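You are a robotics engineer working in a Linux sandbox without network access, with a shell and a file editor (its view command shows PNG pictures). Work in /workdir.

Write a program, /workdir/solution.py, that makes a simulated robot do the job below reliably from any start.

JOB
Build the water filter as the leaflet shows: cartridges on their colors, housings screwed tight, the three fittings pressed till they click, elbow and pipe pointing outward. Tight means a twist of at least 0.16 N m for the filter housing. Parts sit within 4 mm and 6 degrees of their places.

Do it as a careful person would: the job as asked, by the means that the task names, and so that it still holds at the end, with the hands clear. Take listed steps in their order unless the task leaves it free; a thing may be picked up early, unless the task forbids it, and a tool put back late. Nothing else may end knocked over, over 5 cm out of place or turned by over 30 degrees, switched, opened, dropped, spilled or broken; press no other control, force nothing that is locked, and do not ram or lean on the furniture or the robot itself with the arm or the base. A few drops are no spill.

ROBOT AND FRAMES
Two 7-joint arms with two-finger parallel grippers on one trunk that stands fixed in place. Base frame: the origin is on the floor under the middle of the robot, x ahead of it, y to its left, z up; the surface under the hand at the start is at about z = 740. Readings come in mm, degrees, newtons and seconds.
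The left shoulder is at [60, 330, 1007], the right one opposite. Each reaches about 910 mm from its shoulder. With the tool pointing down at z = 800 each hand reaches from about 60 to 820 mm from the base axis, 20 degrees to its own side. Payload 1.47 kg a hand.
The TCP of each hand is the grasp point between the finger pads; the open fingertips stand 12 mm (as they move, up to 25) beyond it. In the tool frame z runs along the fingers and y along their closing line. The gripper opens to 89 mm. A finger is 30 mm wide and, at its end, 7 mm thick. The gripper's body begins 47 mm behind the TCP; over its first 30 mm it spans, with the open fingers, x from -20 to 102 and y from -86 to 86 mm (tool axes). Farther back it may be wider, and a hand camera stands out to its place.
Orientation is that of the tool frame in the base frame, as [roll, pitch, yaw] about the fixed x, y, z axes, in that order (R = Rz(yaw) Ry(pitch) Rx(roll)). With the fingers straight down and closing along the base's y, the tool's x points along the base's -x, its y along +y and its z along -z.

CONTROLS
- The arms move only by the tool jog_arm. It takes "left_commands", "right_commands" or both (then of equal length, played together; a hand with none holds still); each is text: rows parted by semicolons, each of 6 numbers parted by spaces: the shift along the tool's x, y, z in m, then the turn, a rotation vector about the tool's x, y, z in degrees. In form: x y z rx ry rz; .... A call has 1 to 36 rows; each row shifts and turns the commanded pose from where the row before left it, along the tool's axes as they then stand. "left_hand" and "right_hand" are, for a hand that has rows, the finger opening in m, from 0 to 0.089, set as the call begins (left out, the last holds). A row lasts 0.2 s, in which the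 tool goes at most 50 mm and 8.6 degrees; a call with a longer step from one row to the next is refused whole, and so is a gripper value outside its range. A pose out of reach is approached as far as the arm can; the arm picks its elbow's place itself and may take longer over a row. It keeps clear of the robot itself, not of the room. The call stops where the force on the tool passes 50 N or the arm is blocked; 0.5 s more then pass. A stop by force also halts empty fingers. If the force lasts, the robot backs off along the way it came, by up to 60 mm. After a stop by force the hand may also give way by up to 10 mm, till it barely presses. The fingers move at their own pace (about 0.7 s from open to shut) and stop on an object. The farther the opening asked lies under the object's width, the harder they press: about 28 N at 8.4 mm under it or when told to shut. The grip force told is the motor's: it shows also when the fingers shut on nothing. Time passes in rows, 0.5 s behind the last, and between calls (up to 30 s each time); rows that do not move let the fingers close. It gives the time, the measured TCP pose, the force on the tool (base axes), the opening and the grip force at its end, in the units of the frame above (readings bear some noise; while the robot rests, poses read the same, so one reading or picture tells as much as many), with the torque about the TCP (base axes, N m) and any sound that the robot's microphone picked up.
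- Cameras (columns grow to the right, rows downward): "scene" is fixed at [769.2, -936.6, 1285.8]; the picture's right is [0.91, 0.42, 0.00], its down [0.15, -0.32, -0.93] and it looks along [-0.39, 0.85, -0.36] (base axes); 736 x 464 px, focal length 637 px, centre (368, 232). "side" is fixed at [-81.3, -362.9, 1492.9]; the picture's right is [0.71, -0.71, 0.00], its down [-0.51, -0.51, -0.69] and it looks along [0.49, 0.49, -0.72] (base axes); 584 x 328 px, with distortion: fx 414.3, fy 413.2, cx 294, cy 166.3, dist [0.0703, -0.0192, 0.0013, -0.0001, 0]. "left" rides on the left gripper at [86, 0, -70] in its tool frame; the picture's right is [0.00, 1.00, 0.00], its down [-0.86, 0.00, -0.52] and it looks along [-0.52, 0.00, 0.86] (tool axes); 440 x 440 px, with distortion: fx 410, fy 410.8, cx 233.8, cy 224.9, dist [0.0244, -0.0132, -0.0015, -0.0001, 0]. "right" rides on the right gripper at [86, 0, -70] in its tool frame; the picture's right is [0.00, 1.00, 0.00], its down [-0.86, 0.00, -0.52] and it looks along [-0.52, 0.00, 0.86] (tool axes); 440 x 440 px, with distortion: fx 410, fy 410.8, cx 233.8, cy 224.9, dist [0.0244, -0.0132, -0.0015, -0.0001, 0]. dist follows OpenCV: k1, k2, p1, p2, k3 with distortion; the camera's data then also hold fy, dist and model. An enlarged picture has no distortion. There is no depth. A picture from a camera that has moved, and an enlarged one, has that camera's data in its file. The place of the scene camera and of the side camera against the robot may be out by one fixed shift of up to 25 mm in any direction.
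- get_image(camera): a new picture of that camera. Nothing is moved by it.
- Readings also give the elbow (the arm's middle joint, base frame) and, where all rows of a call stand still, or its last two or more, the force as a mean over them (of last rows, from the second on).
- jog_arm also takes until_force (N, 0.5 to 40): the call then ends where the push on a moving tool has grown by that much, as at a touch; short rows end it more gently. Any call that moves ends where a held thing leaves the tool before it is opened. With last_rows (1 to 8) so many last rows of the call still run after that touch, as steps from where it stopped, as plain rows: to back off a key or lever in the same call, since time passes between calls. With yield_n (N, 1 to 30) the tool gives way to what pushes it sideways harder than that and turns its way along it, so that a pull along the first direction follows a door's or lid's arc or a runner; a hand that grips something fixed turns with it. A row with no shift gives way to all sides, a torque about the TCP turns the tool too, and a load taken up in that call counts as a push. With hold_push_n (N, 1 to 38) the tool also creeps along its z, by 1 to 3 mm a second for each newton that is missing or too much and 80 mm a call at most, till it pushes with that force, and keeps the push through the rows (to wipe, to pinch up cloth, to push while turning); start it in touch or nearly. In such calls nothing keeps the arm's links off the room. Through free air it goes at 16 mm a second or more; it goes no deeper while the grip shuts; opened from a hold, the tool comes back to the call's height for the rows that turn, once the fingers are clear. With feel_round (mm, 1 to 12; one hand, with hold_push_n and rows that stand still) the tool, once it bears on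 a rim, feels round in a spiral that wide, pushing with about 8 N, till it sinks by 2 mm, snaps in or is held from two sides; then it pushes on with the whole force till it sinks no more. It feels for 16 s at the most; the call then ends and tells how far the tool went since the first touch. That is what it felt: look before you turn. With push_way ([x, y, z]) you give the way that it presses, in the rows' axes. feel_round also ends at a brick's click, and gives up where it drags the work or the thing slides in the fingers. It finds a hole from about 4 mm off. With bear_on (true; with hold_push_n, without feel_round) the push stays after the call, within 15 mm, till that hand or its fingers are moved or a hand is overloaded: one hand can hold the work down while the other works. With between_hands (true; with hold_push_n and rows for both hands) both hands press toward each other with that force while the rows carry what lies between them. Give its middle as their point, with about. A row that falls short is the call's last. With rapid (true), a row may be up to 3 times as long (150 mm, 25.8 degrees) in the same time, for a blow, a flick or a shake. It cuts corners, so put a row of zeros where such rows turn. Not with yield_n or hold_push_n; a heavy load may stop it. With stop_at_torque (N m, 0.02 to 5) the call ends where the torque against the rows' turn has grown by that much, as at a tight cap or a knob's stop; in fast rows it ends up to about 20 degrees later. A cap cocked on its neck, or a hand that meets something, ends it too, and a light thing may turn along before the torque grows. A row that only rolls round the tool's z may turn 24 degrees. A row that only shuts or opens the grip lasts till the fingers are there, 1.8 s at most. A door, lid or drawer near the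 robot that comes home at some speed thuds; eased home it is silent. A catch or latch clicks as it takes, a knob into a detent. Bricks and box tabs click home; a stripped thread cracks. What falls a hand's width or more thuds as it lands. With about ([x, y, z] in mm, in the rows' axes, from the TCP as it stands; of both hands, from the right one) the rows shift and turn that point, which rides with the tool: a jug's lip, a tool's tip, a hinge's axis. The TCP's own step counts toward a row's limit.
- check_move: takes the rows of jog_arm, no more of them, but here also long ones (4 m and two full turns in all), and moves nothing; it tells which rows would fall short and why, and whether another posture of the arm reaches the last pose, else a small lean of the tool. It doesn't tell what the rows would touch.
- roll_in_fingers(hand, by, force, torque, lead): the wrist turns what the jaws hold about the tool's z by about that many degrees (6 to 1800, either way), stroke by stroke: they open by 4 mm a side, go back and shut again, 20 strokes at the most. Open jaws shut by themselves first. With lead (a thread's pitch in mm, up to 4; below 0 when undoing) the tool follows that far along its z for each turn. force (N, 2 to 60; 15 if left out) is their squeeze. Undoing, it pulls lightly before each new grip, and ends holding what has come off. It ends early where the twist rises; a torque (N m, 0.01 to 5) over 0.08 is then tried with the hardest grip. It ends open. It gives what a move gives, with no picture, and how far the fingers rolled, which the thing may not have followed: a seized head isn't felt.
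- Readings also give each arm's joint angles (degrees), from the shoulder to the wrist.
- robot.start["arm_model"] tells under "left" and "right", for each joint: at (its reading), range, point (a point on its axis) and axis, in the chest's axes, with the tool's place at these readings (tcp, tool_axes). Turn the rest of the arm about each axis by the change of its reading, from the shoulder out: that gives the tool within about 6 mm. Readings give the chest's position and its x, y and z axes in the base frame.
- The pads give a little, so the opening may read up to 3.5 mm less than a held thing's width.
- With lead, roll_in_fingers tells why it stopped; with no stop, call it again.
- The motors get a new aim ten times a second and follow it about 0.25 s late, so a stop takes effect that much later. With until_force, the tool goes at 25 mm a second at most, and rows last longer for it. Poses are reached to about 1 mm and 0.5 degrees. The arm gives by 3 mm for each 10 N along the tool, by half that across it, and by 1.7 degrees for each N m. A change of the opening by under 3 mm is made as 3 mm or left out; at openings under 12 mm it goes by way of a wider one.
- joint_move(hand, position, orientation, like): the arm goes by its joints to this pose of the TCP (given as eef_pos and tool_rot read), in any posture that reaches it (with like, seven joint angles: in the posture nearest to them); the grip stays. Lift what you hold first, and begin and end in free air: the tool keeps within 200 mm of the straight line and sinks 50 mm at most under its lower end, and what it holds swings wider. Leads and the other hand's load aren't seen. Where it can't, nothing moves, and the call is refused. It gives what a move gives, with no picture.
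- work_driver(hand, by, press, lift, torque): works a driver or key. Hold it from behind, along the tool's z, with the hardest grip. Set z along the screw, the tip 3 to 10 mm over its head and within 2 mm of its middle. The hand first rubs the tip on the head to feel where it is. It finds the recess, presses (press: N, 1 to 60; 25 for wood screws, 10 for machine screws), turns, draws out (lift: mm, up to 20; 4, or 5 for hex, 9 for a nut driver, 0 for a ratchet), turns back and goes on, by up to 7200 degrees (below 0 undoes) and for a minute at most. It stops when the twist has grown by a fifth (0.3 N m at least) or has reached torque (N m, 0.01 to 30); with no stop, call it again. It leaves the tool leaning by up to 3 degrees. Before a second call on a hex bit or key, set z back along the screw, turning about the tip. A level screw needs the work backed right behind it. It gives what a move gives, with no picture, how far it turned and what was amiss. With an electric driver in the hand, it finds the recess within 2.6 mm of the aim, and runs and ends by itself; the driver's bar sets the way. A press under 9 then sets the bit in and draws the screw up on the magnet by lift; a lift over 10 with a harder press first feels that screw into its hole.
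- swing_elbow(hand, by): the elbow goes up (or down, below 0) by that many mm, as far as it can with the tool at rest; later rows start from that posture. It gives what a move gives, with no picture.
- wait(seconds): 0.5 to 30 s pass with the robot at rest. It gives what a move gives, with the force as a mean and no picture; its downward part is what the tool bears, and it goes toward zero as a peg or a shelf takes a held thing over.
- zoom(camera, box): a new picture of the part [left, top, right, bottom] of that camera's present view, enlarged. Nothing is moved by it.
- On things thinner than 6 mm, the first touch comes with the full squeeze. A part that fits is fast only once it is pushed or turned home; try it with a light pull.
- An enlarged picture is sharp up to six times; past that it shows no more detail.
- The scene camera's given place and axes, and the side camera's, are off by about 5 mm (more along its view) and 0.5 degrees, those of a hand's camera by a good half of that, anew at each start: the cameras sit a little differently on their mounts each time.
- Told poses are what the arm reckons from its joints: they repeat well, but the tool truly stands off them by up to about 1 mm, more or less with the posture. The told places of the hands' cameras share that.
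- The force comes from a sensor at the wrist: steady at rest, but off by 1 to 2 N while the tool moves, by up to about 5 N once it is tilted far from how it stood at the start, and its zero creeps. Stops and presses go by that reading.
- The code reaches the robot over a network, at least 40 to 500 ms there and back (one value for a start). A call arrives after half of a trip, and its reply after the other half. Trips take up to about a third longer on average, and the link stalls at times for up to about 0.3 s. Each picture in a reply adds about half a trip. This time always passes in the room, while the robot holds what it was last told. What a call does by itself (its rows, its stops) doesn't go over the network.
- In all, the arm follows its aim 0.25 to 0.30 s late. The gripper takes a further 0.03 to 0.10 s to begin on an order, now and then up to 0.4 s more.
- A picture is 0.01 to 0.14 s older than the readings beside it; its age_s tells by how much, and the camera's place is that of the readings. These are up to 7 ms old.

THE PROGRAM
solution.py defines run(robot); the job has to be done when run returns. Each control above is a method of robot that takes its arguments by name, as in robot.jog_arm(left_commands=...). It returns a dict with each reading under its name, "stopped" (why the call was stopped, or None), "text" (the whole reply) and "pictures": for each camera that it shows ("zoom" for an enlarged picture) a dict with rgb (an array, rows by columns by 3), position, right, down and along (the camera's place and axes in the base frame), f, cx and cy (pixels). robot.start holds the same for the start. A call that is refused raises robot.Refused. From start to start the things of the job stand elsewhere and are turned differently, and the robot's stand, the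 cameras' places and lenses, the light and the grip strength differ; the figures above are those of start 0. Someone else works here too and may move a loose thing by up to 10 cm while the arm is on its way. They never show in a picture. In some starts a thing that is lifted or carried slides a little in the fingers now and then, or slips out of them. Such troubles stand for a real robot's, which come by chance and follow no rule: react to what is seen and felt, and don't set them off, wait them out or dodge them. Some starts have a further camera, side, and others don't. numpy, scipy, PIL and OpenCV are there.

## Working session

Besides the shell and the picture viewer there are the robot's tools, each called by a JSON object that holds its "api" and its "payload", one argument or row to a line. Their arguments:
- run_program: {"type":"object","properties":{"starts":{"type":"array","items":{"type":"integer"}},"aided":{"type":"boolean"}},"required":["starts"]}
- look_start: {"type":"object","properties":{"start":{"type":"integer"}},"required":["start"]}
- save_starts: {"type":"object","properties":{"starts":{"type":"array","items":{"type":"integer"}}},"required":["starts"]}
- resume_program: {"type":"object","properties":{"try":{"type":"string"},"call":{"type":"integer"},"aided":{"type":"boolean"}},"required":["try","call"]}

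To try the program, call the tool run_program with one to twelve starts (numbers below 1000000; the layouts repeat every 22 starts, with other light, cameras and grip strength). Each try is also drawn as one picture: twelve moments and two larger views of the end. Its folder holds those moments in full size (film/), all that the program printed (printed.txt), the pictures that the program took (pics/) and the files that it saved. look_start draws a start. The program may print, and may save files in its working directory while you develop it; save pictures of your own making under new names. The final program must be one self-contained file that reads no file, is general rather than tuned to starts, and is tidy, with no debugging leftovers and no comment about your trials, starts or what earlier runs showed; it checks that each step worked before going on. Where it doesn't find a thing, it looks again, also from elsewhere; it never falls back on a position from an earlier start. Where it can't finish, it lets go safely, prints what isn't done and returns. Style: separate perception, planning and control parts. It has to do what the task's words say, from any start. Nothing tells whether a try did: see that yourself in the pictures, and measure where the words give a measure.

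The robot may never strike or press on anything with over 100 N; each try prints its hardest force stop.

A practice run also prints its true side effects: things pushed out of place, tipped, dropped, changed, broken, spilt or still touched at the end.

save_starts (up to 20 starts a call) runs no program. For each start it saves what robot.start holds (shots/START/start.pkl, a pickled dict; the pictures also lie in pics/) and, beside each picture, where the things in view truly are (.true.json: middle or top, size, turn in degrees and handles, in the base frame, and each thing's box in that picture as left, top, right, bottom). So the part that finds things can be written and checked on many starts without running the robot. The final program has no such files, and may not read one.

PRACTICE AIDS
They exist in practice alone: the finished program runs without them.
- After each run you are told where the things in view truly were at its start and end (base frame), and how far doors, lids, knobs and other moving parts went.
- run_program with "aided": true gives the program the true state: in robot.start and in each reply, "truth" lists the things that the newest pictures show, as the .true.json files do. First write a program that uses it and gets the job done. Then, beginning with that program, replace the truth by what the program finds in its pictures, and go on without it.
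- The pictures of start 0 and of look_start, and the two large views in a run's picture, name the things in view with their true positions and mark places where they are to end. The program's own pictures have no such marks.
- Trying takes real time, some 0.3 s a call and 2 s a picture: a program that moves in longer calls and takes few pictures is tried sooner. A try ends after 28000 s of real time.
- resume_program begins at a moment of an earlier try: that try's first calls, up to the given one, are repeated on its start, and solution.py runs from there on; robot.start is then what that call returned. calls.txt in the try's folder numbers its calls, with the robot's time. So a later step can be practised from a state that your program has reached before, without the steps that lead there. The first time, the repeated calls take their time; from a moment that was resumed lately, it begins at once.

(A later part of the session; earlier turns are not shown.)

```bash
cd /workdir && cat src/00_head.py src/10_geometry.py src/20_kit.py src/30_robot_model.py
```

```text
"""Builds the water filter with two arms.

Parts of this file: geometry, the kit's models, the robot's model, perception,
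planning, control and the job itself. Lengths are in mm, angles in degrees
unless a name says otherwise, and a pose is a 4 x 4 matrix.
"""
import copy
import heapq
import itertools
from contextlib import contextmanager
from dataclasses import dataclass, field, replace
from functools import lru_cache

import cv2
import numpy as np
from scipy.spatial import distance
from scipy.spatial.transform import Rotation


# =============================================================================
# Geometry
# =============================================================================

X, Y, Z = np.eye(3)


def unit(v):
    v = np.asarray(v, float)
    return v / np.maximum(np.linalg.norm(v, axis=-1, keepdims=True), 1e-12)


def make_pose(rotation=None, position=(0, 0, 0)):
    pose = np.eye(4)
    if rotation is not None:
        pose[:3, :3] = rotation
    pose[:3, 3] = position
    return pose


def shift(x, y=None, z=None):
    return make_pose(position=x if y is None else (x, y, z))


def turn(axis, degrees, about=(0, 0, 0)):
    rotation = Rotation.from_rotvec(unit(axis) * np.radians(degrees)).as_matrix()
    return make_pose(rotation, np.asarray(about) - rotation @ about)


def inverse(pose):
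    return np.linalg.inv(pose)


def apply(pose, points):
    """Points moved by one pose, or by a stack of poses (then one set per pose)."""
    points = np.asarray(points, float)
    if pose.ndim == 2:
        return points @ pose[:3, :3].T + pose[:3, 3]
    return points @ pose[:, :3, :3].transpose(0, 2, 1) + pose[:, None, :3, 3]


def rotation_vector(rotation):
    return Rotation.from_matrix(rotation).as_rotvec()


def angle_between(a, b):
    return np.degrees(np.arccos(np.clip(unit(a) @ unit(b), -1, 1)))


def heading(v):
    return np.degrees(np.arctan2(v[1], v[0]))


def wrap(degrees):
    return (degrees + 180) % 360 - 180


def level(degrees):
    """The horizontal unit vector with this heading."""
    return np.array([np.cos(np.radians(degrees)), np.sin(np.radians(degrees)), 0])


def perpendicular(axis):
    return unit(np.cross(axis, X if abs(axis[0]) < 0.8 else Y))


def nudged(pose, step, pivot):
    """The pose turned by step[3:] (radians) about the pivot, then shifted by step[:3]."""
    rotation = Rotation.from_rotvec(step[3:]).as_matrix()
    return make_pose(rotation, pivot - rotation @ pivot + step[:3]) @ pose


def difference(pose, reference, local_point):
    """The step for nudged() that leads from the reference to the pose."""
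    return np.r_[apply(pose, local_point) - apply(reference, local_point),
                 rotation_vector(pose[:3, :3] @ reference[:3, :3].T)]


def thinned(items, count):
    """At most `count` of the items, evenly picked."""
    return items[np.linspace(0, len(items) - 1, min(count, len(items))).round().astype(int)]


def ramp(value, zero, one):
    return np.clip((value - zero) / (one - zero), 0, 1)


def straight(start, end, stride):
    """Poses on the straight way from start (left out) to end, `stride` mm or 6 degrees apart."""
    step = difference(end, start, np.zeros(3))
    count = int(np.ceil(max(np.linalg.norm(step[:3]) / stride, np.degrees(np.linalg.norm(step[3:])) / 6, 1)))
    return [nudged(start, step * k / count, start[:3, 3]) for k in range(1, count + 1)]


class Box:
    def __init__(self, low, high, pose=None):
        low, high = np.array(low, float), np.array(high, float)
        self.half = np.abs(high - low) / 2
        self.pose = (np.eye(4) if pose is None else pose) @ shift((low + high) / 2)
        self.centre, self.reach = self.pose[:3, 3], np.linalg.norm(self.half)

    def moved(self, pose):
        return Box(-self.half, self.half, pose @ self.pose)

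    def distance(self, points):
        over = np.abs((points - self.centre) @ self.pose[:3, :3]) - self.half
        outside = np.maximum(over, 0)
        return np.sqrt((outside * outside).sum(-1)) + np.minimum(over.max(-1), 0)

    def hides(self, points, eye):
        start = (points - self.centre) @ self.pose[:3, :3]
        ray = (eye - points) @ self.pose[:3, :3] + 1e-9
        one, other = (-self.half - start) / ray, (self.half - start) / ray
        enter, leave = np.minimum(one, other).max(-1), np.maximum(one, other).min(-1)
        return (enter < leave) & (leave > 0) & (enter < 1)

    def surface(self, spacing):
        axes = [np.linspace(-h, h, int(np.ceil(2 * h / spacing)) + 1) for h in self.half]
        grid = np.stack(np.meshgrid(*axes), -1).reshape(-1, 3)
        return apply(self.pose, grid[(np.abs(grid) >= self.half - 1e-6).any(1)])


class Cylinder:
    def __init__(self, start, end, radius):
        self.start, self.end = np.array(start, float), np.array(end, float)
        self.radius, self.axis = radius, unit(self.end - self.start)
        self.centre = (self.start + self.end) / 2
        self.half = np.linalg.norm(self.end - self.start) / 2
        self.reach = np.hypot(self.half, radius)

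    def moved(self, pose):
        return Cylinder(apply(pose, self.start), apply(pose, self.end), self.radius)

    def distance(self, points):
        offset = points - self.centre
        along = offset @ self.axis
        radial = np.sqrt(np.maximum((offset * offset).sum(-1) - along ** 2, 0)) - self.radius
        axial = np.abs(along) - self.half
        return (np.hypot(np.maximum(radial, 0), np.maximum(axial, 0))
                + np.minimum(np.maximum(radial, axial), 0))

    def hides(self, points, eye):
        start, ray = points - self.centre, eye - points
        height, climb = start @ self.axis, ray @ self.axis + 1e-9
        a = np.maximum((ray * ray).sum(-1) - climb ** 2, 1e-9)
        b = (start * ray).sum(-1) - height * climb
        square = b * b - a * ((start * start).sum(-1) - height ** 2 - self.radius ** 2)
        root = np.sqrt(np.maximum(square, 0))
        one, other = (-self.half - height) / climb, (self.half - height) / climb
        enter = np.maximum((-b - root) / a, np.minimum(one, other))
        leave = np.minimum((-b + root) / a, np.maximum(one, other))
        return (square > 0) & (enter < leave) & (leave > 0) & (enter < 1)

    def surface(self, spacing):
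        u = perpendicular(self.axis)
        angles = np.linspace(0, 2 * np.pi, max(6, int(2 * np.pi * self.radius / spacing)), False)
        ring = self.radius * (np.outer(np.cos(angles), u)
                              + np.outer(np.sin(angles), np.cross(self.axis, u)))
        middles = np.linspace(self.start, self.end, int(np.ceil(2 * self.half / spacing)) + 1)
        return (middles[:, None] + ring).reshape(-1, 3)


class Shape:
    """A rigid thing: the solids that fill it and the edges that a camera sees on it.

    Edges are fixed ones (rims and straight lines) and the outlines of cones,
    which depend on the viewpoint.
    """

    def __init__(self, spacing, solids, spots=None):
        self.spacing, self.solids = spacing, solids
        self.points = np.vstack([solid.surface(2.5 * spacing) for solid in solids])
        self.middle = (self.points.min(0) + self.points.max(0)) / 2
        self.zones = self.points[:1]            # points spread evenly over the shape
        while len(self.zones) < 8:
            gaps = np.linalg.norm(self.points[:, None] - self.zones, axis=2).min(1)
            self.zones = np.vstack([self.zones, self.points[gaps.argmax()]])
        if spots is None:
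            spots = np.vstack([Cylinder(s.start + 0.2 * (s.end - s.start), s.end - 0.2 * (s.end - s.start),
                                        0.6 * s.radius).surface(4 * spacing) for s in solids])
        self.spots = np.array(spots, float)     # points that show the thing's own colour
        self.fixed = np.zeros((0, 3, 3))        # point, tangent, way out of the material
        self.cones = np.zeros((0, 8))           # centre, axis, radius, slope
        self.bands = np.zeros((0, 9))           # opaque cones: start, axis, length, radii

    def lathe(self, profile, origin=(0, 0, 0), axis=Z, clear=()):
        """Adds a surface of revolution.

        The profile lists (radius, height, shows as a rim), with the material on
        its left. Segments named in `clear` are transparent.
        """
        origin, axis = np.array(origin, float), unit(axis)
        u = perpendicular(axis)
        corners = np.array([p[:2] for p in profile], float)
        steps = np.diff(corners, axis=0)
        normals = unit(np.c_[steps[:, 1], -steps[:, 0]])
        for k, (radius, height, is_rim) in enumerate(profile):
            if is_rim:
                count = max(12, int(2 * np.pi * radius / self.spacing))
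                angles = np.linspace(0, 2 * np.pi, count, False)
                out = np.outer(np.cos(angles), u) + np.outer(np.sin(angles), np.cross(axis, u))
                free = unit(normals[max(k - 1, 0):k + 1].sum(0))
                self._add_fixed(origin + height * axis + radius * out, np.cross(axis, out),
                                free[0] * out + free[1] * axis)
        for k, ((r0, h0), (r1, h1)) in enumerate(zip(corners, corners[1:])):
            if k not in clear:
                band = np.r_[origin + h0 * axis, axis, (h1 - h0) or 0.01, r0, r1]
                self.bands = np.vstack([self.bands, band])
            if h1 - h0 >= 2 and abs(r1 - r0) < 2 * (h1 - h0):
                count = max(1, round((h1 - h0) / self.spacing))
                for t in (np.arange(count) + 0.5) / count:
                    self.cones = np.vstack([self.cones, np.r_[
                        origin + (h0 + t * (h1 - h0)) * axis, axis,
                        r0 + t * (r1 - r0), (r1 - r0) / (h1 - h0)]])

    def line(self, start, end, free, spacing=None):
        start, end = np.array(start, float), np.array(end, float)
        count = max(1, int(np.linalg.norm(end - start) / (spacing or self.spacing)))
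        points = start + np.outer((np.arange(count) + 0.5) / count, end - start)
        self._add_fixed(points, unit(end - start) + 0 * points, unit(free) + 0 * points)

    def polygon(self, corners, up=Z, spacing=None):
        """Adds the edges of a face whose corners run anticlockwise about `up`."""
        corners = np.array(corners, float)
        for start, end in zip(corners, np.roll(corners, -1, axis=0)):
            self.line(start, end, np.cross(unit(end - start), up) + up, spacing)

    def _add_fixed(self, points, tangents, free):
        self.fixed = np.concatenate([self.fixed, np.stack([points, tangents, free], 1)])

    def edges(self, eye):
        """Points and tangents of the edges that show from `eye` (in the shape's frame)."""
        centre, axis = self.cones[:, :3], self.cones[:, 3:6]
        radius, slope = self.cones[:, 6:7], self.cones[:, 7:8]
        height = ((eye - centre) * axis).sum(1, keepdims=True)
        aside = eye - centre - height * axis
        cosine = (radius + slope * height) / (np.linalg.norm(aside, axis=1, keepdims=True) + 1e-9)
        sine = np.sqrt(np.maximum(1 - cosine ** 2, 0))
        found = [self.fixed]
        for side in (1, -1):
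            out = cosine * unit(aside) + side * sine * np.cross(axis, unit(aside))
            outline = np.stack([centre + radius * out, unit(axis + slope * out), out], 1)
            found.append(outline[np.abs(cosine[:, 0]) < 0.95])
        points, tangents, free = np.concatenate(found).transpose(1, 0, 2)
        shown = ~self.hides(points + 0.3 * free, eye)
        return points[shown], tangents[shown]

    def hides(self, points, eye):
        start, axis = self.bands[:, :3], self.bands[:, 3:6]
        length, r0, r1 = self.bands[:, 6:].T
        ray = eye - points
        height, climb = points @ axis.T - (start * axis).sum(1), ray @ axis.T
        slope = (r1 - r0) / length
        radius, growth = r0 + slope * height, slope * climb
        a = (ray * ray).sum(1)[:, None] - climb ** 2 - growth ** 2 + 1e-9
        b = (points * ray).sum(1)[:, None] - ray @ start.T - height * climb - radius * growth
        c = ((points ** 2).sum(1)[:, None] - 2 * points @ start.T + (start ** 2).sum(1)
             - height ** 2 - radius ** 2)
        square = b * b - a * c
        root = np.sqrt(np.maximum(square, 0))
        hidden = np.zeros(len(points), bool)
        for t in ((-b - root) / a, (-b + root) / a):
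            part = (height + t * climb) / length
            hidden |= ((square > 0) & (t > 0) & (t < 1) & (part >= 0) & (part <= 1)).any(1)
        return hidden


# =============================================================================
# The kit's models
# =============================================================================
# A part's frame has its origin in the middle of the end that meets the base,
# z along its axis and x toward its barb or spout. The base's frame lies on its
# plate, with x from IN to OUT and y from the pins to the sockets. The board's
# frame lies on its top, with x toward the risers' holders and y toward the
# leaflet. The leaflet's frame lies under the middle of its lower edge.

TABLE_TOP = 740.0
TABLE_RIM = 32.0                    # of bare table on the robot's side of the board
BOARD_THICKNESS = 12.0
BOARD_HALF = np.array([420.0, 165.0])
BASE_HALF = np.array([140.0, 70.0])
BASE_THICKNESS = 32.0
NECK_HEIGHT = 12.0
PIN_HEIGHT = 13.0
RISER_DEPTH = 16.0
SOCKETS = [np.array([x, 26.0, 0]) for x in (-88, 0, 88)]
PINS = {"elbow": np.array([-115.0, -47, 0]), "knob": np.array([0.0, -47, 0]),
        "pipe": np.array([115.0, -47, 0])}
RISER_HOLDERS = [np.array([205.0, y, 0]) for y in (-30, 40, 110)]
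PIPE_HOLDER = np.array([300.0, -60, 0])
HOLDER_HEIGHT = 22.0
THREAD_LEAD = 2.1                   # mm a turn
THREAD_LENGTH = 6.3


def rectangle(half, height=0.0):
    return [(x * half[0], y * half[1], height) for x, y in ((-1, -1), (1, -1), (1, 1), (-1, 1))]


def base_shape():
    solids = [Box((*-BASE_HALF, -BASE_THICKNESS), (*BASE_HALF, 0))]
    solids += [Cylinder(socket, socket + NECK_HEIGHT * Z, 24.5) for socket in SOCKETS]
    solids += [Cylinder(pin, pin + PIN_HEIGHT * Z, 5) for pin in PINS.values()]
    shape = Shape(3.0, solids, [(x, y, 0) for x in (44, -44, 130, -130) for y in (0, 60, -62)])
    shape.polygon(rectangle(BASE_HALF), spacing=7)
    for socket in SOCKETS:
        shape.lathe([(24.3, 0, 0), (24.3, 11.4, 0), (20.3, 11.4, 1), (20.3, 0, 0), (7.1, 0, 1),
                     (7.1, -12, 0)], socket)
    for pin in PINS.values():
        shape.lathe([(5, 0, 0), (5, 12, 0), (4, 13, 1), (0, 13, 0)], pin)
    return shape


def holder_shape():
    shape = Shape(2.5, [Cylinder((0, 0, 0), HOLDER_HEIGHT * Z, 15.5)])
    shape.lathe([(15.4, 0, 0), (15.4, 21, 0), (14.6, 22, 0), (11.4, 22, 1), (11.4, 0, 0)])
    return shape


def board_shape():
    solids = [Box((*-BOARD_HALF, -BOARD_THICKNESS), (*BOARD_HALF, 0))]
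    solids += [Cylinder(place, place + 16 * Z, 12.5) for place in RISER_HOLDERS]
    shape = Shape(12.0, solids, [(x, y, 0) for x in range(-400, 401, 100) for y in (-150, 0, 150)])
    shape.polygon(rectangle(BOARD_HALF))
    return shape


def leaflet_shape():
    face = shift(0, 0, 3) @ turn(X, 62)
    discs = [(52, 61, 0), (95, 61, 0), (138, 61, 0)]
    solids = [Box((-212, 0, -6), (212, 297, 0), face), Box((-210, 45, -70), (210, 220, 0), face),
              Box((-213, -5, 0), (213, 195, 4))]
    shape = Shape(10.0, solids, apply(face, [discs[1], discs[0], discs[2], (-118, 83, 0),
                                             (-96, 75, 0), (-73, 66, 0)]))
    for corners in ([(-210, 0, 0), (210, 0, 0), (210, 297, 0), (-210, 297, 0)],
                    [(27, 12, 0), (163, 12, 0), (163, 83, 0), (27, 83, 0)]):
        shape.polygon(apply(face, corners), face[:3, 2])
    shape.spacing = 3.0
    for disc in discs:
        shape.lathe([(14, 0, 1), (0, 0, 0)], apply(face, disc), face[:3, 2])
    return shape


def riser_shape():
    shape = Shape(2.0, [Cylinder((0, 0, 0), 68 * Z, 7)])
    shape.lathe([(4.3, 5, 0), (4.3, 0, 1), (5.8, 0, 0), (7, 1.2, 1), (7, 66.8, 1), (5.8, 68, 0),
                 (4.3, 68, 1), (4.3, 63, 0)])
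    return shape


def cartridge_shape():
    shape = Shape(3.0, [Cylinder((0, 0, 0), 80 * Z, 20)])
    shape.lathe([(8, 10, 0), (8, 1.5, 1), (9.5, 0, 0), (19.7, 0.3, 1), (19.7, 79.7, 1),
                 (9.5, 80, 0), (8, 78.5, 1), (8, 70, 0)])
    return shape


def housing_shape():
    shape = Shape(3.0, [Cylinder((0, 0, 0), 93 * Z, 28.6), Cylinder(93 * Z, 110 * Z, 17)])
    shape.lathe([(25.5, 0, 0), (28.3, 0, 1), (28.3, 16, 1), (27.7, 16, 0), (27.7, 84, 1),
                 (27.7, 89, 1), (24, 93, 1), (16.9, 93, 0), (16.9, 108, 0), (14.7, 110, 1),
                 (0, 110, 0)], clear=(3,))
    return shape


def knob_shape():
    shape = Shape(2.0, [Cylinder((0, 0, 0), 24 * Z, 14)])
    shape.lathe([(5.2, 8, 0), (5.2, 1.2, 1), (6.4, 0, 0), (13.9, 0.3, 1), (13.9, 21, 1),
                 (11, 24, 1), (0, 24, 0)])
    return shape


def elbow_shape():
    barb = 24.5 * Z
    shape = Shape(2.0, [Cylinder((0, 0, 0), 34 * Z, 12), Cylinder(barb + 12 * X, barb + 29 * X, 6.2),
                        Cylinder(barb + 29 * X, barb + 35 * X, 4.5)])
    shape.lathe([(5.2, 8, 0), (5.2, 1.2, 1), (6.4, 0, 0), (11.9, 0.3, 1), (11.9, 14, 1),
                 (11.9, 32, 1), (10, 34, 1), (0, 34, 0)])
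    shape.lathe([(5.4, 11, 0), (5.4, 21, 0), (6.4, 21, 0), (5, 27, 0), (6.4, 27, 0), (4, 35, 1),
                 (0, 35, 0)], barb, X)
    return shape


def pipe_shape():
    def arc(centre, radius, headings):
        return [np.array(centre) + radius * level(angle)[[0, 2, 1]] for angle in headings]

    path = np.array([40 * Z, *arc((22, 0, 103), 22, (180, 157, 135, 112, 90)),
                     *arc((43, 0, 113), 12, (90, 60, 30, 0)), (55, 0, 100)])
    tube = [Cylinder(path[a], path[b], 4.9) for a, b in itertools.pairwise((0, 1, 3, 5, 6, 8, 10))]
    shape = Shape(2.5, [Cylinder((0, 0, 0), 40 * Z, 11), *tube])
    shape.lathe([(5.2, 8, 0), (5.2, 1.2, 0), (6.4, 0, 0), (10.9, 0.3, 1), (10.9, 14, 1),
                 (10.9, 38.2, 1), (9.5, 40, 0), (0, 40, 0)])
    for start, end in itertools.pairwise(path):
        shape.lathe([(4.8, 0, 0), (4.8, np.linalg.norm(end - start), 0)], start, end - start)
    shape.lathe([(4.8, -1, 0), (4.8, 0, 1), (0, 0, 0)], path[-1], -Z)
    return shape


@dataclass(eq=False)
class Kind:
    """What a thing looks like, how it can rest on a level top, and where it may be held."""
    name: str
    shape: Shape
    colour: str
    rests: tuple
    rare_rests: tuple = ()
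    holds: tuple = ()               # heights on the part for the pads' lowest corner
    round: bool = False             # the same however it is turned about its axis
    reversible: bool = False        # the same with either end up

    @property
    def length(self):
        return self.shape.points[:, 2].max()


UPRIGHT, LYING, UPTURNED = np.eye(4), turn(Y, -90), turn(X, 180)
BOARD = Kind("board", board_shape(), "green", (UPRIGHT,))
LEAFLET = Kind("leaflet", leaflet_shape(), "blue", (UPRIGHT,))
BASE = Kind("base", base_shape(), "white", (UPRIGHT,))
HOLDER = Kind("holder", holder_shape(), "green", (UPRIGHT,), round=True)
RISER = Kind("riser", riser_shape(), "yellow", (UPRIGHT, LYING), holds=(40, 33, 48, 20),
             round=True, reversible=True)
CARTRIDGES = {colour: Kind(f"{colour} cartridge", cartridge_shape(), colour, (UPRIGHT, LYING),
                           holds=(46, 34, 58, 22), round=True, reversible=True)
              for colour in ("orange", "black", "white")}
HOUSING = Kind("housing", housing_shape(), "blue", (LYING, UPRIGHT), (UPTURNED,),
               holds=(95, 62, 50, 72, 38), round=True)
KNOB = Kind("knob", knob_shape(), "red", (UPRIGHT, LYING, UPTURNED), holds=(3, 8, 13), round=True)
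ELBOW = Kind("elbow", elbow_shape(), "blue",
             (turn(Y, 12) @ turn(X, 90), turn(Y, 12) @ turn(X, -90), UPRIGHT), (UPTURNED,),
             holds=(3, 7, 12, 18))
PIPE = Kind("pipe", pipe_shape(), "steel", (turn(X, 94), turn(X, -94)), (UPRIGHT,),
            holds=(94, 43, 4, 14, 24, 55))
PARTS = [HOUSING] * 3 + [RISER] * 3 + [KNOB, ELBOW, *CARTRIDGES.values(), PIPE]

# =============================================================================
# The robot's model
# =============================================================================

HANDS = ("left", "right")
FULL_OPENING = 89.0
FINGERS_DOWN = make_pose(np.diag([-1.0, 1.0, -1.0]))
CAMERA_IN_TOOL = shift(86, 0, -70) @ turn(Y, -31.13) @ turn(Z, 90)


def camera_tool(eye, along, down):
    """The tool's pose in which its camera looks from the eye, with about this way down its picture."""
    right = unit(np.cross(down, along))
    return make_pose(np.c_[right, np.cross(along, right), along], eye) @ inverse(CAMERA_IN_TOOL)


def linkage_angle(opening):
    """How far the fingers' links (55 mm long) lean outward, in radians."""
    return np.arcsin((opening / 2 - 9.0) / 55.0)


def fingertip(opening):
    """How far the fingertips stand beyond the TCP."""
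    return 55.0 * np.cos(linkage_angle(opening)) - 30.0


def _bar(start, end, width, thickness):
    """A link in the tool's y-z plane."""
    start, end = np.r_[0, start], np.r_[0, end]
    along = unit(end - start)
    frame = make_pose(np.c_[X, np.cross(along, X), along], start)
    size = np.linalg.norm(end - start)
    return Box((-width / 2, -thickness / 2, -3), (width / 2, thickness / 2, size + 3), frame)


@lru_cache(maxsize=None)
def finger_solids(opening):
    """Both pads first, then the other links of the fingers, in the tool frame."""
    gap, tip, lean = opening / 2, fingertip(opening), linkage_angle(opening)
    elbow = np.array([35, -91]) + 47 * np.array([np.sin(lean + 0.55), np.cos(lean + 0.55)])
    finger = [Box((-16, gap, tip - 38), (16, gap + 7, tip)),
              Box((-8, gap + 7, tip - 45), (8, gap + 13.5, tip - 12)),
              _bar((20, -76), (gap + 11, tip - 46), 32, 12),
              _bar((gap + 11, tip - 46), (gap + 26, tip - 61), 18, 16),
              _bar(elbow, (gap + 26, tip - 61), 14, 14),
              _bar((35, -91), elbow, 14, 14)]
    return [solid for link in finger for solid in (link, link.moved(turn(Z, 180)))]


def finger_shape(opening):
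    """The edges of the fingertips that the hand's own camera sees against the room."""
    gap, tip = opening / 2, fingertip(opening)
    shape = Shape(0.7, finger_solids(round(opening))[:2], spots=[])
    for side in (1, -1):
        mirror = np.array([1, side, 1])
        for start, end, free in (((-14.45, gap, tip - 5), (-14.45, gap, tip - 22), -X),
                                 ((-10.5, gap, tip - 1.5), (10.5, gap, tip - 1.5), Z),
                                 ((13.55, gap + 2.8, tip), (13.55, gap + 6, tip), Z),
                                 ((16.1, gap + 6.7, tip - 3), (16.1, gap + 6.7, tip - 16), Y)):
            shape.line(mirror * start, mirror * end, mirror * free)
    return shape


PALM_SOLIDS = [Box((-27, -52, -80), (27, 52, -43)), Box((-37, -50, -150), (37, 50, -80)),
               Box((-57, -19, -126), (-34, 19, -79)),
               Box((-14, -14, -27), (14, 14, 1), CAMERA_IN_TOOL),
               Cylinder((30, 0, -125), (85, 0, -85), 7), Cylinder((0, 0, -150), (0, 0, -180), 52)]


@lru_cache(maxsize=None)
def hand_points(opening):
    """Points on the fingertips, and on the rest of the hand, in the tool frame."""
    links = finger_solids(opening)
    body = [*links[4:], *PALM_SOLIDS]
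    points = np.vstack([solid.surface(20) for solid in body])
    outside = np.all([solid.distance(points) > -0.5 for solid in body], axis=0)
    return (np.vstack([s.surface(8) for s in links[:2]] + [s.surface(16) for s in links[2:4]]),
            points[outside])


class Chain:
    """The kinematics of one arm; joint angles are in radians, in stacks of seven."""

    LINK_RADIUS = 62.0

    def __init__(self, model, chest):
        self.zero = np.radians(model["at"])
        self.low, self.high = np.radians(model["range"]).T
        self.axes = unit(np.array(model["axis"]) @ chest[:3, :3].T)
        self.points = apply(chest, model["point"])
        tool = Rotation.from_matrix(np.array(model["tool_axes"]).T).as_matrix()
        self.tool = chest @ make_pose(tool, model["tcp"])
        self.shoulder = self.points[0]
        self._skew = np.array([np.cross(np.eye(3), axis) for axis in self.axes])

    def forward(self, joints):
        """The tool's poses, and each joint's place and axis."""
        change = np.atleast_2d(joints) - self.zero
        count = len(change)
        rotation, position = np.tile(np.eye(3), (count, 1, 1)), np.zeros((count, 3))
        points, axes = np.empty((count, 7, 3)), np.empty((count, 7, 3))
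        for k, skew in enumerate(self._skew):
            points[:, k] = rotation @ self.points[k] + position
            axes[:, k] = rotation @ self.axes[k]
            angle = change[:, k, None, None]
            step = np.eye(3) + np.sin(angle) * skew + (1 - np.cos(angle)) * (skew @ skew)
            rotation = rotation @ step
            position = points[:, k] - rotation @ self.points[k]
        frames = np.tile(np.eye(4), (count, 1, 1))
        frames[:, :3, :3], frames[:, :3, 3] = rotation, position
        return frames @ self.tool, points, axes

    def postures(self, targets, swivel=0.0):
        """Elbow-up joint angles that reach the targets, and whether they do."""
        wrists = targets[:, :3, 3] - 250 * targets[:, :3, 2] - self.shoulder
        joints = np.tile(np.radians([0, -10, swivel, 110, 0, 80, 0]), (len(targets), 1))
        joints[:, 0] = np.arctan2(wrists[:, 1], wrists[:, 0]) * self.axes[0, 2] - joints[:, 2]
        tools, _, axes = self.forward(joints)
        wanted = targets[:, :3, 1] - axes[:, 6] * (targets[:, :3, 1] * axes[:, 6]).sum(1)[:, None]
        joints[:, 6] = np.arctan2((np.cross(tools[:, :3, 1], wanted) * axes[:, 6]).sum(1),
                                  (tools[:, :3, 1] * wanted).sum(1))
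        joints, _ = self.follow(joints, targets, rounds=8, free_roll=True)
        joints[:, 6] = np.radians(wrap(np.degrees(joints[:, 6])))
        return self.follow(joints, targets)

    def follow(self, joints, targets, rounds=6, free_roll=False):
        """Joint angles near the given ones that reach the targets, and whether they do."""
        joints = np.array(np.atleast_2d(joints), float)
        slack = np.r_[np.zeros(6), 9.0 * free_roll]
        for round_ in range(rounds + 1):
            tools, points, axes = self.forward(joints)
            error = np.c_[(targets[:, :3, 3] - tools[:, :3, 3]) / 300, rotation_vector(
                targets[:, :3, :3] @ tools[:, :3, :3].transpose(0, 2, 1))]
            size = np.linalg.norm(error, axis=1)
            if round_ == rounds or size.max() < 1e-3:
                return joints, size < 4e-3
            rows = np.concatenate([np.cross(axes, tools[:, None, :3, 3] - points) / 300, axes], 2)
            damped = rows.transpose(0, 2, 1) @ rows + 3e-4 * np.eye(6)
            step = (rows @ np.linalg.solve(damped, error[:, :, None]))[:, :, 0]
            step /= np.maximum(1, np.abs(step).max(1, keepdims=True) / 0.5)
            joints = np.clip(joints + step, self.low - slack, self.high + slack)

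    def spare(self, joints):
        """How many degrees the joint nearest to its limit has left."""
        return np.degrees(np.minimum(joints - self.low, self.high - joints).min(-1))

    def link_points(self, joints):
        """Middles of spheres of LINK_RADIUS that cover the arm from the shoulder to the hand."""
        tools, points, _ = self.forward(joints)
        flange = tools[:, :3, 3] - 200 * tools[:, :3, 2]
        knots = [points[:, 1], points[:, 3], points[:, 5], points[:, 6], flange]
        return np.stack([a + t * (b - a) for a, b, count in zip(knots, knots[1:], (4, 6, 2, 1))
                         for t in np.arange(1, count + 1) / count], 1)

    def solids(self, joints):
        """Solids that cover the arm and its hand."""
        tool = self.forward(joints)[0][0]
        knots = [self.shoulder, *self.link_points(joints)[0]]
        return ([Cylinder(a, b, self.LINK_RADIUS + 10) for a, b in itertools.pairwise(knots)]
                + [Box((-60, -90, -200), (115, 90, 25), tool)])
```

```bash
cd /workdir && cat src/40_vision.py
```

```text
# =============================================================================
# Perception: pictures and the fitting of edges
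# =============================================================================

HUES = {"blue": (130, 30, 0.4), "green": (-160, 35, 0.16), "red": (-24, 16, 0.5),
        "orange": (-63, 12, 0.6), "yellow": (-83, 9, 0.7)}    # angle, width, least chroma


class Camera:
    """How a hand's camera really sits, and which tones grey things have in its pictures."""

    def __init__(self):
        self.correction = np.eye(4)
        self.grey = np.array([5.1, 0, 0], np.float32)


class View:
    """One picture of a hand's camera, freed of distortion."""

    def __init__(self, picture, camera, tool, opening):
        self.camera, self.tool, self.opening = camera, tool, opening
        self.focal, self.centre = picture["f"], np.array([picture["cx"], picture["cy"]]) - 0.5
        self.rgb, self.size = picture["rgb"], np.array(picture["rgb"].shape[1::-1])
        if "dist" in picture:
            told, plain = (np.array([[self.focal, 0, self.centre[0]], [0, fy, self.centre[1]], Z])
                           for fy in (picture.get("fy", self.focal), self.focal))
            grid = cv2.initUndistortRectifyMap(told, np.array(picture["dist"], float), None, plain,
                                               tuple(self.size), cv2.CV_32FC1)
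            self.rgb = cv2.remap(self.rgb, *grid, cv2.INTER_CUBIC, borderMode=cv2.BORDER_REPLICATE)
        self.fingers = [link.moved(tool) for link in finger_solids(round(opening))[:6]]
        self._tones = {}

    @property
    def pose(self):
        return self.tool @ CAMERA_IN_TOOL @ self.camera.correction

    @property
    def eye(self):
        return self.pose[:3, 3]

    def project(self, points):
        """The points' pixels and depths."""
        pose = self.pose
        local = (points - pose[:3, 3]) @ pose[:3, :3]
        depth = np.maximum(local[..., 2], 1.0)
        return local[..., :2] * (self.focal / depth[..., None]) + self.centre, depth

    def shows(self, points, screens=(), border=4):
        """Which points lie in the picture, hidden by neither the fingers nor the screens."""
        pixels, _ = self.project(points)
        shown = ((pixels > border) & (pixels < self.size - 1 - border)).all(-1)
        if shown.any():
            eye, middle = self.eye, points[shown].mean(0)
            spread = np.linalg.norm(points[shown] - middle, axis=1).max()
            sight = Cylinder(eye, middle, spread)
            for screen in [*self.fingers, *screens]:
                if sight.distance(screen.centre) < screen.reach + spread:
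                    shown &= ~screen.hides(points, eye)
        return shown

    def tones(self, blur):
        """Log brightness and two log colour ratios, so that shade changes only the first."""
        if blur not in self._tones:
            smooth = cv2.GaussianBlur(self.rgb.astype(np.float32), (0, 0), blur)
            red, green, blue = np.log(smooth + 10).transpose(2, 0, 1)
            self._tones[blur] = np.dstack([(red + green + blue) / 3, red - green,
                                           blue - (red + green) / 2])
        return self._tones[blur]

    def likeness(self, colour):
        """For each pixel, from 0 to 1, how well it has this colour."""
        light, redness, blueness = (self.tones(1.0) - self.camera.grey).transpose(2, 0, 1)
        chroma = np.hypot(redness, blueness)
        if colour in HUES:
            angle, width, least = HUES[colour]
            off = np.abs(wrap(np.degrees(np.arctan2(blueness, redness)) - angle))
            return ramp(off, 1.6 * width, width) * ramp(chroma, 0.5 * least, least)
        bright = {"white": ramp(light, -1.2, -0.7), "black": ramp(light, -0.4, -0.9), "steel": 1}
        return bright[colour] * ramp(chroma, 0.45, 0.3) * (1 - 0.8 * self.likeness("green"))


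def sample(image, pixels):
    """The image's values at an array of pixels of shape (rows, columns, 2)."""
    pixels = np.ascontiguousarray(pixels, np.float32)
    return cv2.remap(image, pixels, None, cv2.INTER_LINEAR, borderMode=cv2.BORDER_REPLICATE)


@dataclass
class Matches:
    """A shape's edge points, each with the line in a picture on which it was found."""
    view: View
    points: np.ndarray
    normals: np.ndarray
    goals: np.ndarray
    strength: np.ndarray

    def misses(self, pose):
        """How far each point lies from its line, in mm, and how a world shift changes that."""
        points, camera = apply(pose, self.points), self.view.pose
        pixels, depth = self.view.project(points)
        local = (points - camera[:3, 3]) @ camera[:3, :3]
        slope = np.c_[self.normals, -(self.normals * local[:, :2]).sum(1) / depth]
        miss = (self.goals - (pixels * self.normals).sum(1)) * depth / self.view.focal
        return miss, slope @ camera[:3, :3].T, points


def match_edges(view, shape, pose, spread, screens=()):
    """Looks across each of the shape's edges for a step in the picture, about `spread` mm far."""
    if not view.shows(apply(pose, shape.fixed[::4, 0])).any():
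        return None
    local, tangents = shape.edges(apply(inverse(pose), view.eye))
    shown = view.shows(apply(pose, local), screens)
    if shown.sum() < 6:
        return None
    local, tangents = local[shown], tangents[shown]
    pixels, depth = view.project(apply(pose, local))
    along = unit(view.project(apply(pose, local + 0.1 * tangents))[0] - pixels)
    normals = np.c_[along[:, 1], -along[:, 0]]
    scale = view.focal / np.median(depth)
    width = max(spread * scale, 1.2)
    blur = float(min((0.7, 1.0, 1.6, 2.5), key=lambda blur: abs(blur - 0.2 * width)))
    pitch = max(0.5, blur / 2)
    offsets = np.arange(-np.ceil(2.5 * width / pitch) - 2, np.ceil(2.5 * width / pitch) + 3) * pitch
    across = pixels[:, None] + offsets[:, None] * normals[:, None]
    tones, lane = view.tones(blur), np.clip(0.6 * scale, 1.0, 3.0)
    profile = sum(sample(tones, across + k * lane * along[:, None]) for k in (-1, 0, 1)) / 3
    slope = (profile[:, 2:] - profile[:, :-2]) * np.array([0.7, 1, 1]) / (2 * pitch)
    step = np.linalg.norm(slope, axis=2) * 2.5 * np.hypot(blur, 0.9)
    before, middle, after = step[:, :-2], step[:, 1:-1], step[:, 2:]
    strength = middle ** 2 / (middle ** 2 + 0.12 ** 2) * (middle >= np.maximum(before, after))
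    merit = strength * middle ** 0.3 * np.exp(-0.5 * (offsets[2:-2] / width) ** 2)
    best = np.arange(len(local)), merit.argmax(1)
    bend = np.maximum(2 * middle[best] - before[best] - after[best], 1e-6)
    found = offsets[2:-2][best[1]] + pitch * np.clip(0.5 * (after - before)[best] / bend, -1, 1)
    return Matches(view, local, normals, (pixels * normals).sum(1) + found, strength[best])


@dataclass
class Belief:
    """A pose with its uncertainty along and about the axes of a frame (mm, then degrees)."""
    pose: np.ndarray
    sigma: tuple
    axes: np.ndarray = field(default_factory=lambda: np.eye(3))

    def information(self):
        frame = np.kron(np.eye(2), self.axes)
        return frame @ np.diag(np.r_[self.sigma[:3], np.radians(self.sigma[3:])] ** -2.0) @ frame.T


def fit_pose(shape, belief, views, spreads, screens=(), start=None):
    """Lays the shape's edges on those in the pictures, looking less far in each round."""
    pose, prior = belief.pose if start is None else start, belief.information()
    for spread in spreads:
        found = [m for m in (match_edges(v, shape, pose, spread, screens) for v in views) if m]
        for tolerance in (1.0, 0.7, 0.5):
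            pivot = apply(pose, shape.middle)
            normal, pull = prior.copy(), prior @ difference(belief.pose, pose, shape.middle)
            for matches in found:
                miss, slope, points = matches.misses(pose)
                rows = np.c_[slope, np.cross(points - pivot, slope)]
                noise = 0.3 + np.linalg.norm(pivot - matches.view.eye) / 300
                outlier = miss / (tolerance * max(spread, noise))
                weight = (matches.strength / (1 + outlier ** 2) ** 2
                          * min(1, 80 / len(miss)) / noise ** 2)
                normal += rows.T @ (rows * weight[:, None])
                pull += rows.T @ (miss * weight)
            pose = nudged(pose, np.linalg.solve(normal, pull), pivot)
    return pose


def edge_support(shape, pose, views, screens=()):
    """How well the pictures bear out the shape's edges in all its zones, and how many were tried."""
    sums, counts = np.zeros((2, len(shape.zones)))
    for view in views:
        tolerance = 0.4 + np.linalg.norm(apply(pose, shape.middle) - view.eye) / 400
        matches = match_edges(view, shape, pose, tolerance, screens)
        if matches:
            zone = np.linalg.norm(matches.points[:, None] - shape.zones, axis=2).argmin(1)
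            np.add.at(sums, zone, matches.strength * np.exp(-0.5 * (matches.misses(pose)[0] / tolerance) ** 2))
            np.add.at(counts, zone, 1)
    if not counts.any():
        return 0.0, 0
    means = (sums + 0.5) / (counts + 2)
    return float(np.exp(np.average(np.log(means), weights=np.sqrt(counts)))), int(counts.sum())


def calibrate(camera, views):
    """Learns the camera's grey from the table, and its true place from the hand's own fingers."""
    tones = np.vstack([view.tones(1.0)[::5, ::5].reshape(-1, 3) for view in views])
    bright = tones[tones[:, 0] > np.percentile(tones[:, 0], 50)]
    plain = bright[(np.abs(bright[:, 1:] - [0.04, -0.1]) < [0.15, 0.3]).all(1)]
    if len(plain) > 100:
        camera.grey = np.median(plain, axis=0)

    camera.correction = np.eye(4)
    own = [copy.copy(view) for view in views]
    for view in own:
        view.tool, view.fingers = np.eye(4), []
    shape = finger_shape(np.median([view.opening for view in views]))
    belief = Belief(np.eye(4), (3, 3, 3, 0.25, 0.25, 0.25))
    fits = [fit_pose(shape, belief, own, (2.5, 1.5, 0.8, 0.4), start=shift(offset))
            for offset in (0 * X, 3 * X, -3 * X, 3 * Y, -3 * Y, 4 * Z, -4 * Z)]
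    seen = max(fits, key=lambda pose: edge_support(shape, pose, own))
    camera.correction = inverse(CAMERA_IN_TOOL) @ inverse(seen) @ CAMERA_IN_TOOL
```

```bash
cd /workdir && cat src/45_finder.py
```

```text
# =============================================================================
# Perception: the model of the table, and finding things on it
# =============================================================================

LEAST_RATING = 0.36     # a thing that the pictures show less well than this isn't there
SURE_RATING = 0.5


@dataclass(eq=False)
class Thing:
    kind: Kind
    pose: np.ndarray = None         # None while it isn't known where the thing is
    mounted: bool = False           # it sits in its place on the base
    wound: float = 0.0              # how far it has been screwed down
    fast: bool = False              # it is tight or has clicked
    doubted: bool = False           # it has to be looked for before it is handled
    refuted: list = field(default_factory=list)     # poses that a closer look didn't bear out

    @property
    def solids(self):
        return [solid.moved(self.pose) for solid in self.kind.shape.solids]

    @property
    def points(self):
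        return apply(self.pose, self.kind.shape.points)

    @property
    def middle(self):
        return apply(self.pose, self.kind.shape.middle)


class World:
    """Where the things are believed to be."""

    def __init__(self):
        self.board, self.leaflet, self.base = Thing(BOARD), Thing(LEAFLET), Thing(BASE)
        self.holder, self.parts = Thing(HOLDER), [Thing(kind) for kind in PARTS]

    def put(self, thing, pose):
        """Notes where a thing is, and so where the things are that it carries."""
        if thing is self.board:
            self.holder.pose = pose @ shift(PIPE_HOLDER)
        for part in self.parts if thing is self.base and thing.pose is not None else ():
            if part.mounted:
                part.pose = pose @ inverse(thing.pose) @ part.pose
        thing.pose, thing.doubted = pose, False

    def things(self, but=()):
        return [thing for thing in (self.board, self.holder, self.leaflet, self.base, *self.parts)
                if thing.pose is not None and thing not in but]

    def solids(self, but=()):
        return [solid for thing in self.things(but) for solid in thing.solids]

    def floor(self, points, kind=None):
        """The height of the table, the board, the base's plate or a socket's rim under the points."""
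        height = np.full(points.shape[:-1], TABLE_TOP)
        for top, half in ((self.board, BOARD_HALF), (self.base, BASE_HALF)):
            if top.kind is kind or kind is LEAFLET:
                break
            if top.pose is not None:
                local = apply(inverse(top.pose), points)[..., :2]
                height = np.where((np.abs(local) <= half).all(-1), top.pose[2, 3], height)
                for socket in SOCKETS if top is self.base else ():
                    height += NECK_HEIGHT * (np.abs(np.linalg.norm(local - socket[:2], axis=-1) - 22.5) < 2.5)
        return height

    def plausibility(self, thing, pose):
        """0 for a pose off the table or inside another thing, less than 1 if nothing seems to bear it."""
        if thing is self.board:
            return 1.0
        points = apply(pose, thing.kind.shape.points)
        centre = points.mean(0)
        others = [solid for other in self.things(but=(thing, self.board, self.holder))
                  for solid in other.solids[:1 if other is self.base else None]]
        gaps = np.min([np.full(len(points), 99.0), *(solid.distance(points) for solid in others)], axis=0)
        if (gaps < -4).mean() > 0.03 or apply(inverse(self.board.pose), centre)[1] < -BOARD_HALF[1] - TABLE_RIM:
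            return 0.0
        contacts = np.float32(points[(gaps < 4) | (points[:, 2] - self.floor(points, thing.kind) < 4), :2])
        borne = len(contacts) and cv2.pointPolygonTest(cv2.convexHull(contacts), centre[:2].tolist(), True) > -12
        doubts = sum(mismatch(thing.kind, pose, other) < 12 for other in thing.refuted)
        return (1.0 if borne else 0.8) * 0.75 ** doubts

    def settled(self, kind, pose):
        """The pose raised or lowered till the thing touches what is under it."""
        points = apply(pose, kind.shape.points)
        return shift(0, 0, (self.floor(points, kind) - points[:, 2]).max()) @ pose


class Evidence:
    """A picture prepared for trying very many poses against it."""

    DIRECTIONS = 8

    def __init__(self, view, colour, screens, tolerance):
        self.view, self.colour = view, view.likeness(colour)
        rows, columns = np.gradient(view.tones(1.0) * np.float32([0.7, 1, 1]), axis=(0, 1))
        xx, yy, xy = (columns ** 2).sum(2), (rows ** 2).sum(2), (rows * columns).sum(2)
        strength = (xx + yy) / (xx + yy + 0.035 ** 2)
        along = np.arctan2(2 * xy, xx - yy) + np.pi
        self.scale = view.focal / (view.eye[2] - TABLE_TOP)
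        pixels = tolerance * self.scale
        disc = cv2.getStructuringElement(cv2.MORPH_ELLIPSE, (2 * round(0.6 * pixels) + 1,) * 2)
        self.edges = np.stack([cv2.GaussianBlur(cv2.dilate(
            np.float32(strength * ramp(np.cos(along - angle), 0.2, 0.9)), disc), (0, 0), pixels / 2)
            for angle in np.linspace(0, 2 * np.pi, self.DIRECTIONS, False)])
        self.clear = np.ones(self.colour.shape, np.uint8)
        for screen in [*view.fingers, *screens]:
            outline, depth = view.project(screen.surface(screen.reach / 3))
            if (depth > 20).any():
                cv2.fillConvexPoly(self.clear, cv2.convexHull(np.int32(outline[depth > 20])), 0)
        self.clear[[0, -1]] = self.clear[:, [0, -1]] = 0

    def _locate(self, places, offsets):
        pose, view = self.view.pose, self.view
        local = (np.float32((places - pose[:3, 3]) @ pose[:3, :3]).T[:, :, None]
                 + np.float32(offsets @ pose[:3, :3]).T[:, None])
        rays = local[:2] / np.maximum(local[2], 1)
        column, row = (np.clip(rays[k] * view.focal + np.float32(view.centre[k] + 0.5), 0,
                               view.size[k] - 1).astype(np.int32) for k in (0, 1))
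        return rays, row, column

    def colour_at(self, places, offsets):
        """For each place, the sum of the colour's likeness at the offsets, and how many show."""
        _, row, column = self._locate(places, offsets)
        clear = self.clear[row, column]
        return np.array([(self.colour[row, column] * clear).sum(1), clear.sum(1)])

    def busy_at(self, places, offset, radius):
        """For each place, how full of edges the picture is around the offset."""
        size = 2 * round(radius * self.scale) + 1
        _, row, column = self._locate(places, offset)
        return cv2.blur(self.edges.max(0) * self.clear, (size, size))[row, column][:, 0]

    def edges_at(self, places, offsets, tangents):
        """The same for the strength of edges that run along the tangents."""
        rays, row, column = self._locate(places, offsets)
        x, y, z = np.float32(tangents @ self.view.pose[:3, :3]).T
        angle = np.arctan2(y - rays[1] * z, x - rays[0] * z)
        direction = np.rint(angle * (self.DIRECTIONS / np.pi)).astype(np.int32) % self.DIRECTIONS
        clear = self.clear[row, column]
        return np.array([(self.edges[direction, row, column] * clear).sum(1), clear.sum(1)])


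@dataclass
class Search:
    """Where to look for a thing's middle, and how finely."""
    low: np.ndarray
    high: np.ndarray
    step: float = 3.0
    headings: np.ndarray = field(default_factory=lambda: np.arange(0, 360, 10))


def search_area(world, thing, middle=None, reach=None):
    """The search for a thing around a point, or else wherever it may stand."""
    if thing is world.board:
        return Search(np.array([250, -200]), np.array([750, 350]), 10, np.arange(-100, -79, 2))
    board = world.board.pose[:3, 3]
    if thing is world.leaflet:
        return Search(board + (185, -500, 0), board + (450, 400, 0), 4, np.arange(-130, -49, 3))
    low, high = board + (-200, -560, 0), board + (400, 560, 0)
    if middle is not None:
        low, high = np.maximum(low, middle - reach), np.minimum(high, middle + reach)
    return Search(low, high, 6, np.arange(0, 360, 6)) if thing is world.base else Search(low, high)


def propose(world, kind, rests, views, search, screens, count=8):
    """The likeliest rough poses of a thing, out of all places, rests and headings."""
    shape = kind.shape
    grid = np.stack(np.meshgrid(*(np.arange(low, high, search.step) for low, high
                                  in zip(search.low[:2], search.high[:2])), [0]), -1).reshape(-1, 3)
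    grid[:, 2] = world.floor(grid, kind)
    evidence = [Evidence(view, kind.colour, screens, search.step) for view in views]
    found = []
    for rest in rests:
        key = min(shape.spots, key=lambda spot: np.linalg.norm(spot - shape.middle))
        rest = shift(*-apply(rest, key)[:2], -apply(rest, shape.points)[:, 2].min()) @ rest
        key = apply(rest, key)[None]
        places = grid if kind is BOARD else grid[promising(evidence, grid, key, kind)]
        near = [(item, item.view.shows(places + key, border=-30 - 0.4 * np.ptp(shape.points, axis=0).max()))
                for item in evidence]
        marks = thinned(np.stack(shape.edges(apply(inverse(rest), (0, -1, 450))), 1), 60)
        spots = thinned(shape.spots, 20)
        period = 1 if kind.round and abs(rest[2, 2]) > 0.9 else 180 if kind.reversible else 360
        for angle in search.headings[search.headings < period]:
            pose = turn(Z, angle) @ rest
            edge, colour = np.zeros((2, 2, len(places)))
            for item, shown in near:
                colour[:, shown] += item.colour_at(places[shown], apply(pose, spots))
                edge[:, shown] += item.edges_at(places[shown], apply(pose, marks[:, 0]),
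                                                marks[:, 1] @ pose[:3, :3].T)
            score = (edge[0] / (edge[1] + 0.25 * len(marks))
                     * (0.2 + colour[0] / (colour[1] + 0.1 * len(spots))))
            found += [(score[k], shift(places[k]) @ pose) for k in np.argsort(-score)[:12]]
    chosen = []
    for _, pose in sorted(found, key=lambda entry: -entry[0]):
        if len(chosen) < count and all(mismatch(kind, pose, other) > 3 * search.step for other in chosen):
            chosen.append(pose)
    return chosen


def promising(evidence, grid, key, kind):
    """The places where the colour shows; for a thing of no hue, edges have to be near too."""
    keep = np.zeros(len(grid), bool)
    for item in evidence:
        hopeful = item.colour_at(grid, key)[0] > 0.3
        if kind.colour not in HUES:
            hopeful &= item.busy_at(grid, key, 0.12 * np.ptp(kind.shape.points, axis=0).max()) > 0.25
        keep |= hopeful
    return keep


def mismatch(kind, pose, other):
    """How far apart two poses put the ends of a thing, alike ends counting as the same."""
    low, high = kind.shape.points.min(0), kind.shape.points.max(0)
    ends = [low[2] * Z, high[2] * Z] + ([] if kind.round else [high[0] * X + high[2] * Z, low])
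    here, there = apply(pose, ends), apply(other, ends)
    return min(np.linalg.norm(here - there[::way], axis=1).max()
               for way in ((1, -1) if kind.reversible else (1,)))


def colour_support(colour, spots, views, screens=()):
    """The share of the visible spots that have this colour."""
    values = []
    for view in views:
        shown = view.shows(spots, screens)
        if shown.any():
            values += list(sample(view.likeness(colour), view.project(spots[shown])[0][None])[0])
    return float(np.mean(values or [0]))


def rating(kind, pose, views, screens=()):
    """From 0 to 1, how well the pictures show this thing in this pose."""
    support, count = edge_support(kind.shape, pose, views, screens)
    colour = colour_support(kind.colour, apply(pose, kind.shape.spots), views, screens)
    return support * count / (count + 10) * (0.25 + 0.75 * colour)


def refine(world, kind, pose, views, screens, spreads):
    """Fits a thing that rests on something: level if the pictures agree, else leaning."""
    shape = kind.shape
    flat = world.settled(kind, nearest_rest(kind, pose))
    if kind not in PARTS:
        return fit_pose(shape, Belief(flat, (20, 20, 0.001, 0.001, 0.001, 30)), views, spreads, screens)
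    flat = fit_pose(shape, Belief(flat, (20, 20, 0.2, 0.3, 0.3, 30)), views, spreads, screens)
    leaning = fit_pose(shape, Belief(pose, (20, 20, 6, 12, 12, 30)), views, spreads, screens)
    lowered = world.settled(kind, leaning)
    if abs(lowered[2, 3] - leaning[2, 3]) < 9:
        leaning = fit_pose(shape, Belief(lowered, (20, 20, 1.0, 12, 12, 30)), views, spreads[-2:], screens,
                           start=leaning)
    gain = edge_support(shape, leaning, views, screens)[0] - edge_support(shape, flat, views, screens)[0]
    return leaning if gain > 0.04 else flat


def nearest_rest(kind, pose):
    """The pose tipped by the least angle into an attitude in which the thing rests."""
    turns = []
    for rest in kind.rests + kind.rare_rests + (UPTURNED,) * kind.reversible:
        up = pose[:3, :3] @ rest[2, :3]
        if kind.round and abs(rest[2, 2]) < 0.5:
            up = unit(Z - pose[:3, 2] * pose[2, 2] + 1e-6 * pose[:3, 0])
        turns.append((angle_between(up, Z), np.cross(up, Z) + 1e-12))
    angle, axis = min(turns, key=lambda entry: entry[0])
    return turn(axis, angle, apply(pose, kind.shape.middle)) @ pose


def leaning_rests(kind):
    """Attitudes in which a part may lie with one end or one side propped up."""
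    lying = [rest for rest in kind.rests if abs(rest[2, 2]) < 0.5]
    angles = (18, 40, 65) if kind.reversible else (18, -18, 40, -40, -65, 65)
    pitched = [turn(np.cross(rest[:3, 2], Z), angle) @ rest for rest in lying for angle in angles]
    rolled = [rest @ turn(Z, angle) for rest in lying for angle in (25, -25) if not kind.round]
    return pitched + rolled


def detect(world, thing, views, search):
    """The thing's best pose in the pictures, with its rating; known things are left out."""
    kind = thing.kind
    screens = world.solids(but=(thing, world.board))
    best = 0.0, None
    for rests in (kind.rests, kind.rare_rests, leaning_rests(kind)):
        if rests and best[0] < SURE_RATING:
            for pose in propose(world, kind, rests, views, search, screens):
                pose = refine(world, kind, pose, views, screens, (1.5 * search.step, 3, 2, 1.2, 1))
                score = rating(kind, pose, views, screens) * world.plausibility(thing, pose)
                best = max(best, (score, pose), key=lambda entry: entry[0])
    return best


CLOSE_SPREADS = (4, 2.5, 1.5, 1.0, 0.6)


def track(world, thing, views):
    """The pose of the base or of a loose part near the one believed, with its rating."""
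    kind, screens = thing.kind, world.solids(but=(thing, world.board))
    if kind in PARTS:
        pose = refine(world, kind, thing.pose, views, screens, CLOSE_SPREADS)
    else:
        pose = fit_pose(kind.shape, Belief(thing.pose, (4, 4, 0.001, 0.001, 0.001, 1)), views,
                        CLOSE_SPREADS, screens)
    return rating(kind, pose, views, screens), pose


def track_mounted(world, thing, seat, views):
    """The pose of a part that should sit in this seat, with its rating; 0 if it is beside it."""
    kind, screens = thing.kind, world.solids(but=(thing, world.board, world.base))
    pose = fit_pose(kind.shape, Belief(seat, (1.5, 1.5, 1, 1.5, 1.5, 10)), views, CLOSE_SPREADS[1:], screens)
    return rating(kind, pose, views, screens) * (np.linalg.norm((pose - seat)[:2, 3]) < 3.5), pose


def fit_held(kind, pose, view, wary):
    """Where the part in the hand is: as it was gripped, or slid along the pads if that fits better."""
    axes, grip = view.tool[:3, :3], view.tool[:3, 3]
    firm = fit_pose(kind.shape, Belief(pose, (1.0, 0.4, 0.4, 0.5, 3, 3), axes), [view], CLOSE_SPREADS[1:])
    starts = [shift(axes @ (x, 0, z)) @ turn(axes[:, 1], angle, grip) @ pose
              for x, z, angle in ((0, 0, 0), (4, 0, 0), (-4, 0, 0), (0, 6, 0), (0, 0, 8), (0, 0, -8))]
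    slid = [fit_pose(kind.shape, Belief(pose, (5, 0.4, 4, 0.5, 10, 5), axes), [view], CLOSE_SPREADS, start=start)
            for start in starts]
    supports = [edge_support(kind.shape, fit, [view])[0] for fit in (firm, *slid)]
    supports[0] += 0.0 if wary else 0.05
    return (firm, *slid)[np.argmax(supports)]


def socket_colours(world, views):
    """The colours of the sockets' floors, from IN to OUT."""
    screens = world.solids(but=(world.board, world.base))
    ring = 13.5 * np.array([level(angle) for angle in range(0, 360, 20)])
    match = {(k, colour): colour_support(colour, apply(world.base.pose, socket + ring), views, screens)
             for k, socket in enumerate(SOCKETS) for colour in CARTRIDGES}
    return max(itertools.permutations(CARTRIDGES), key=lambda order: sum(map(match.get, enumerate(order))))
```

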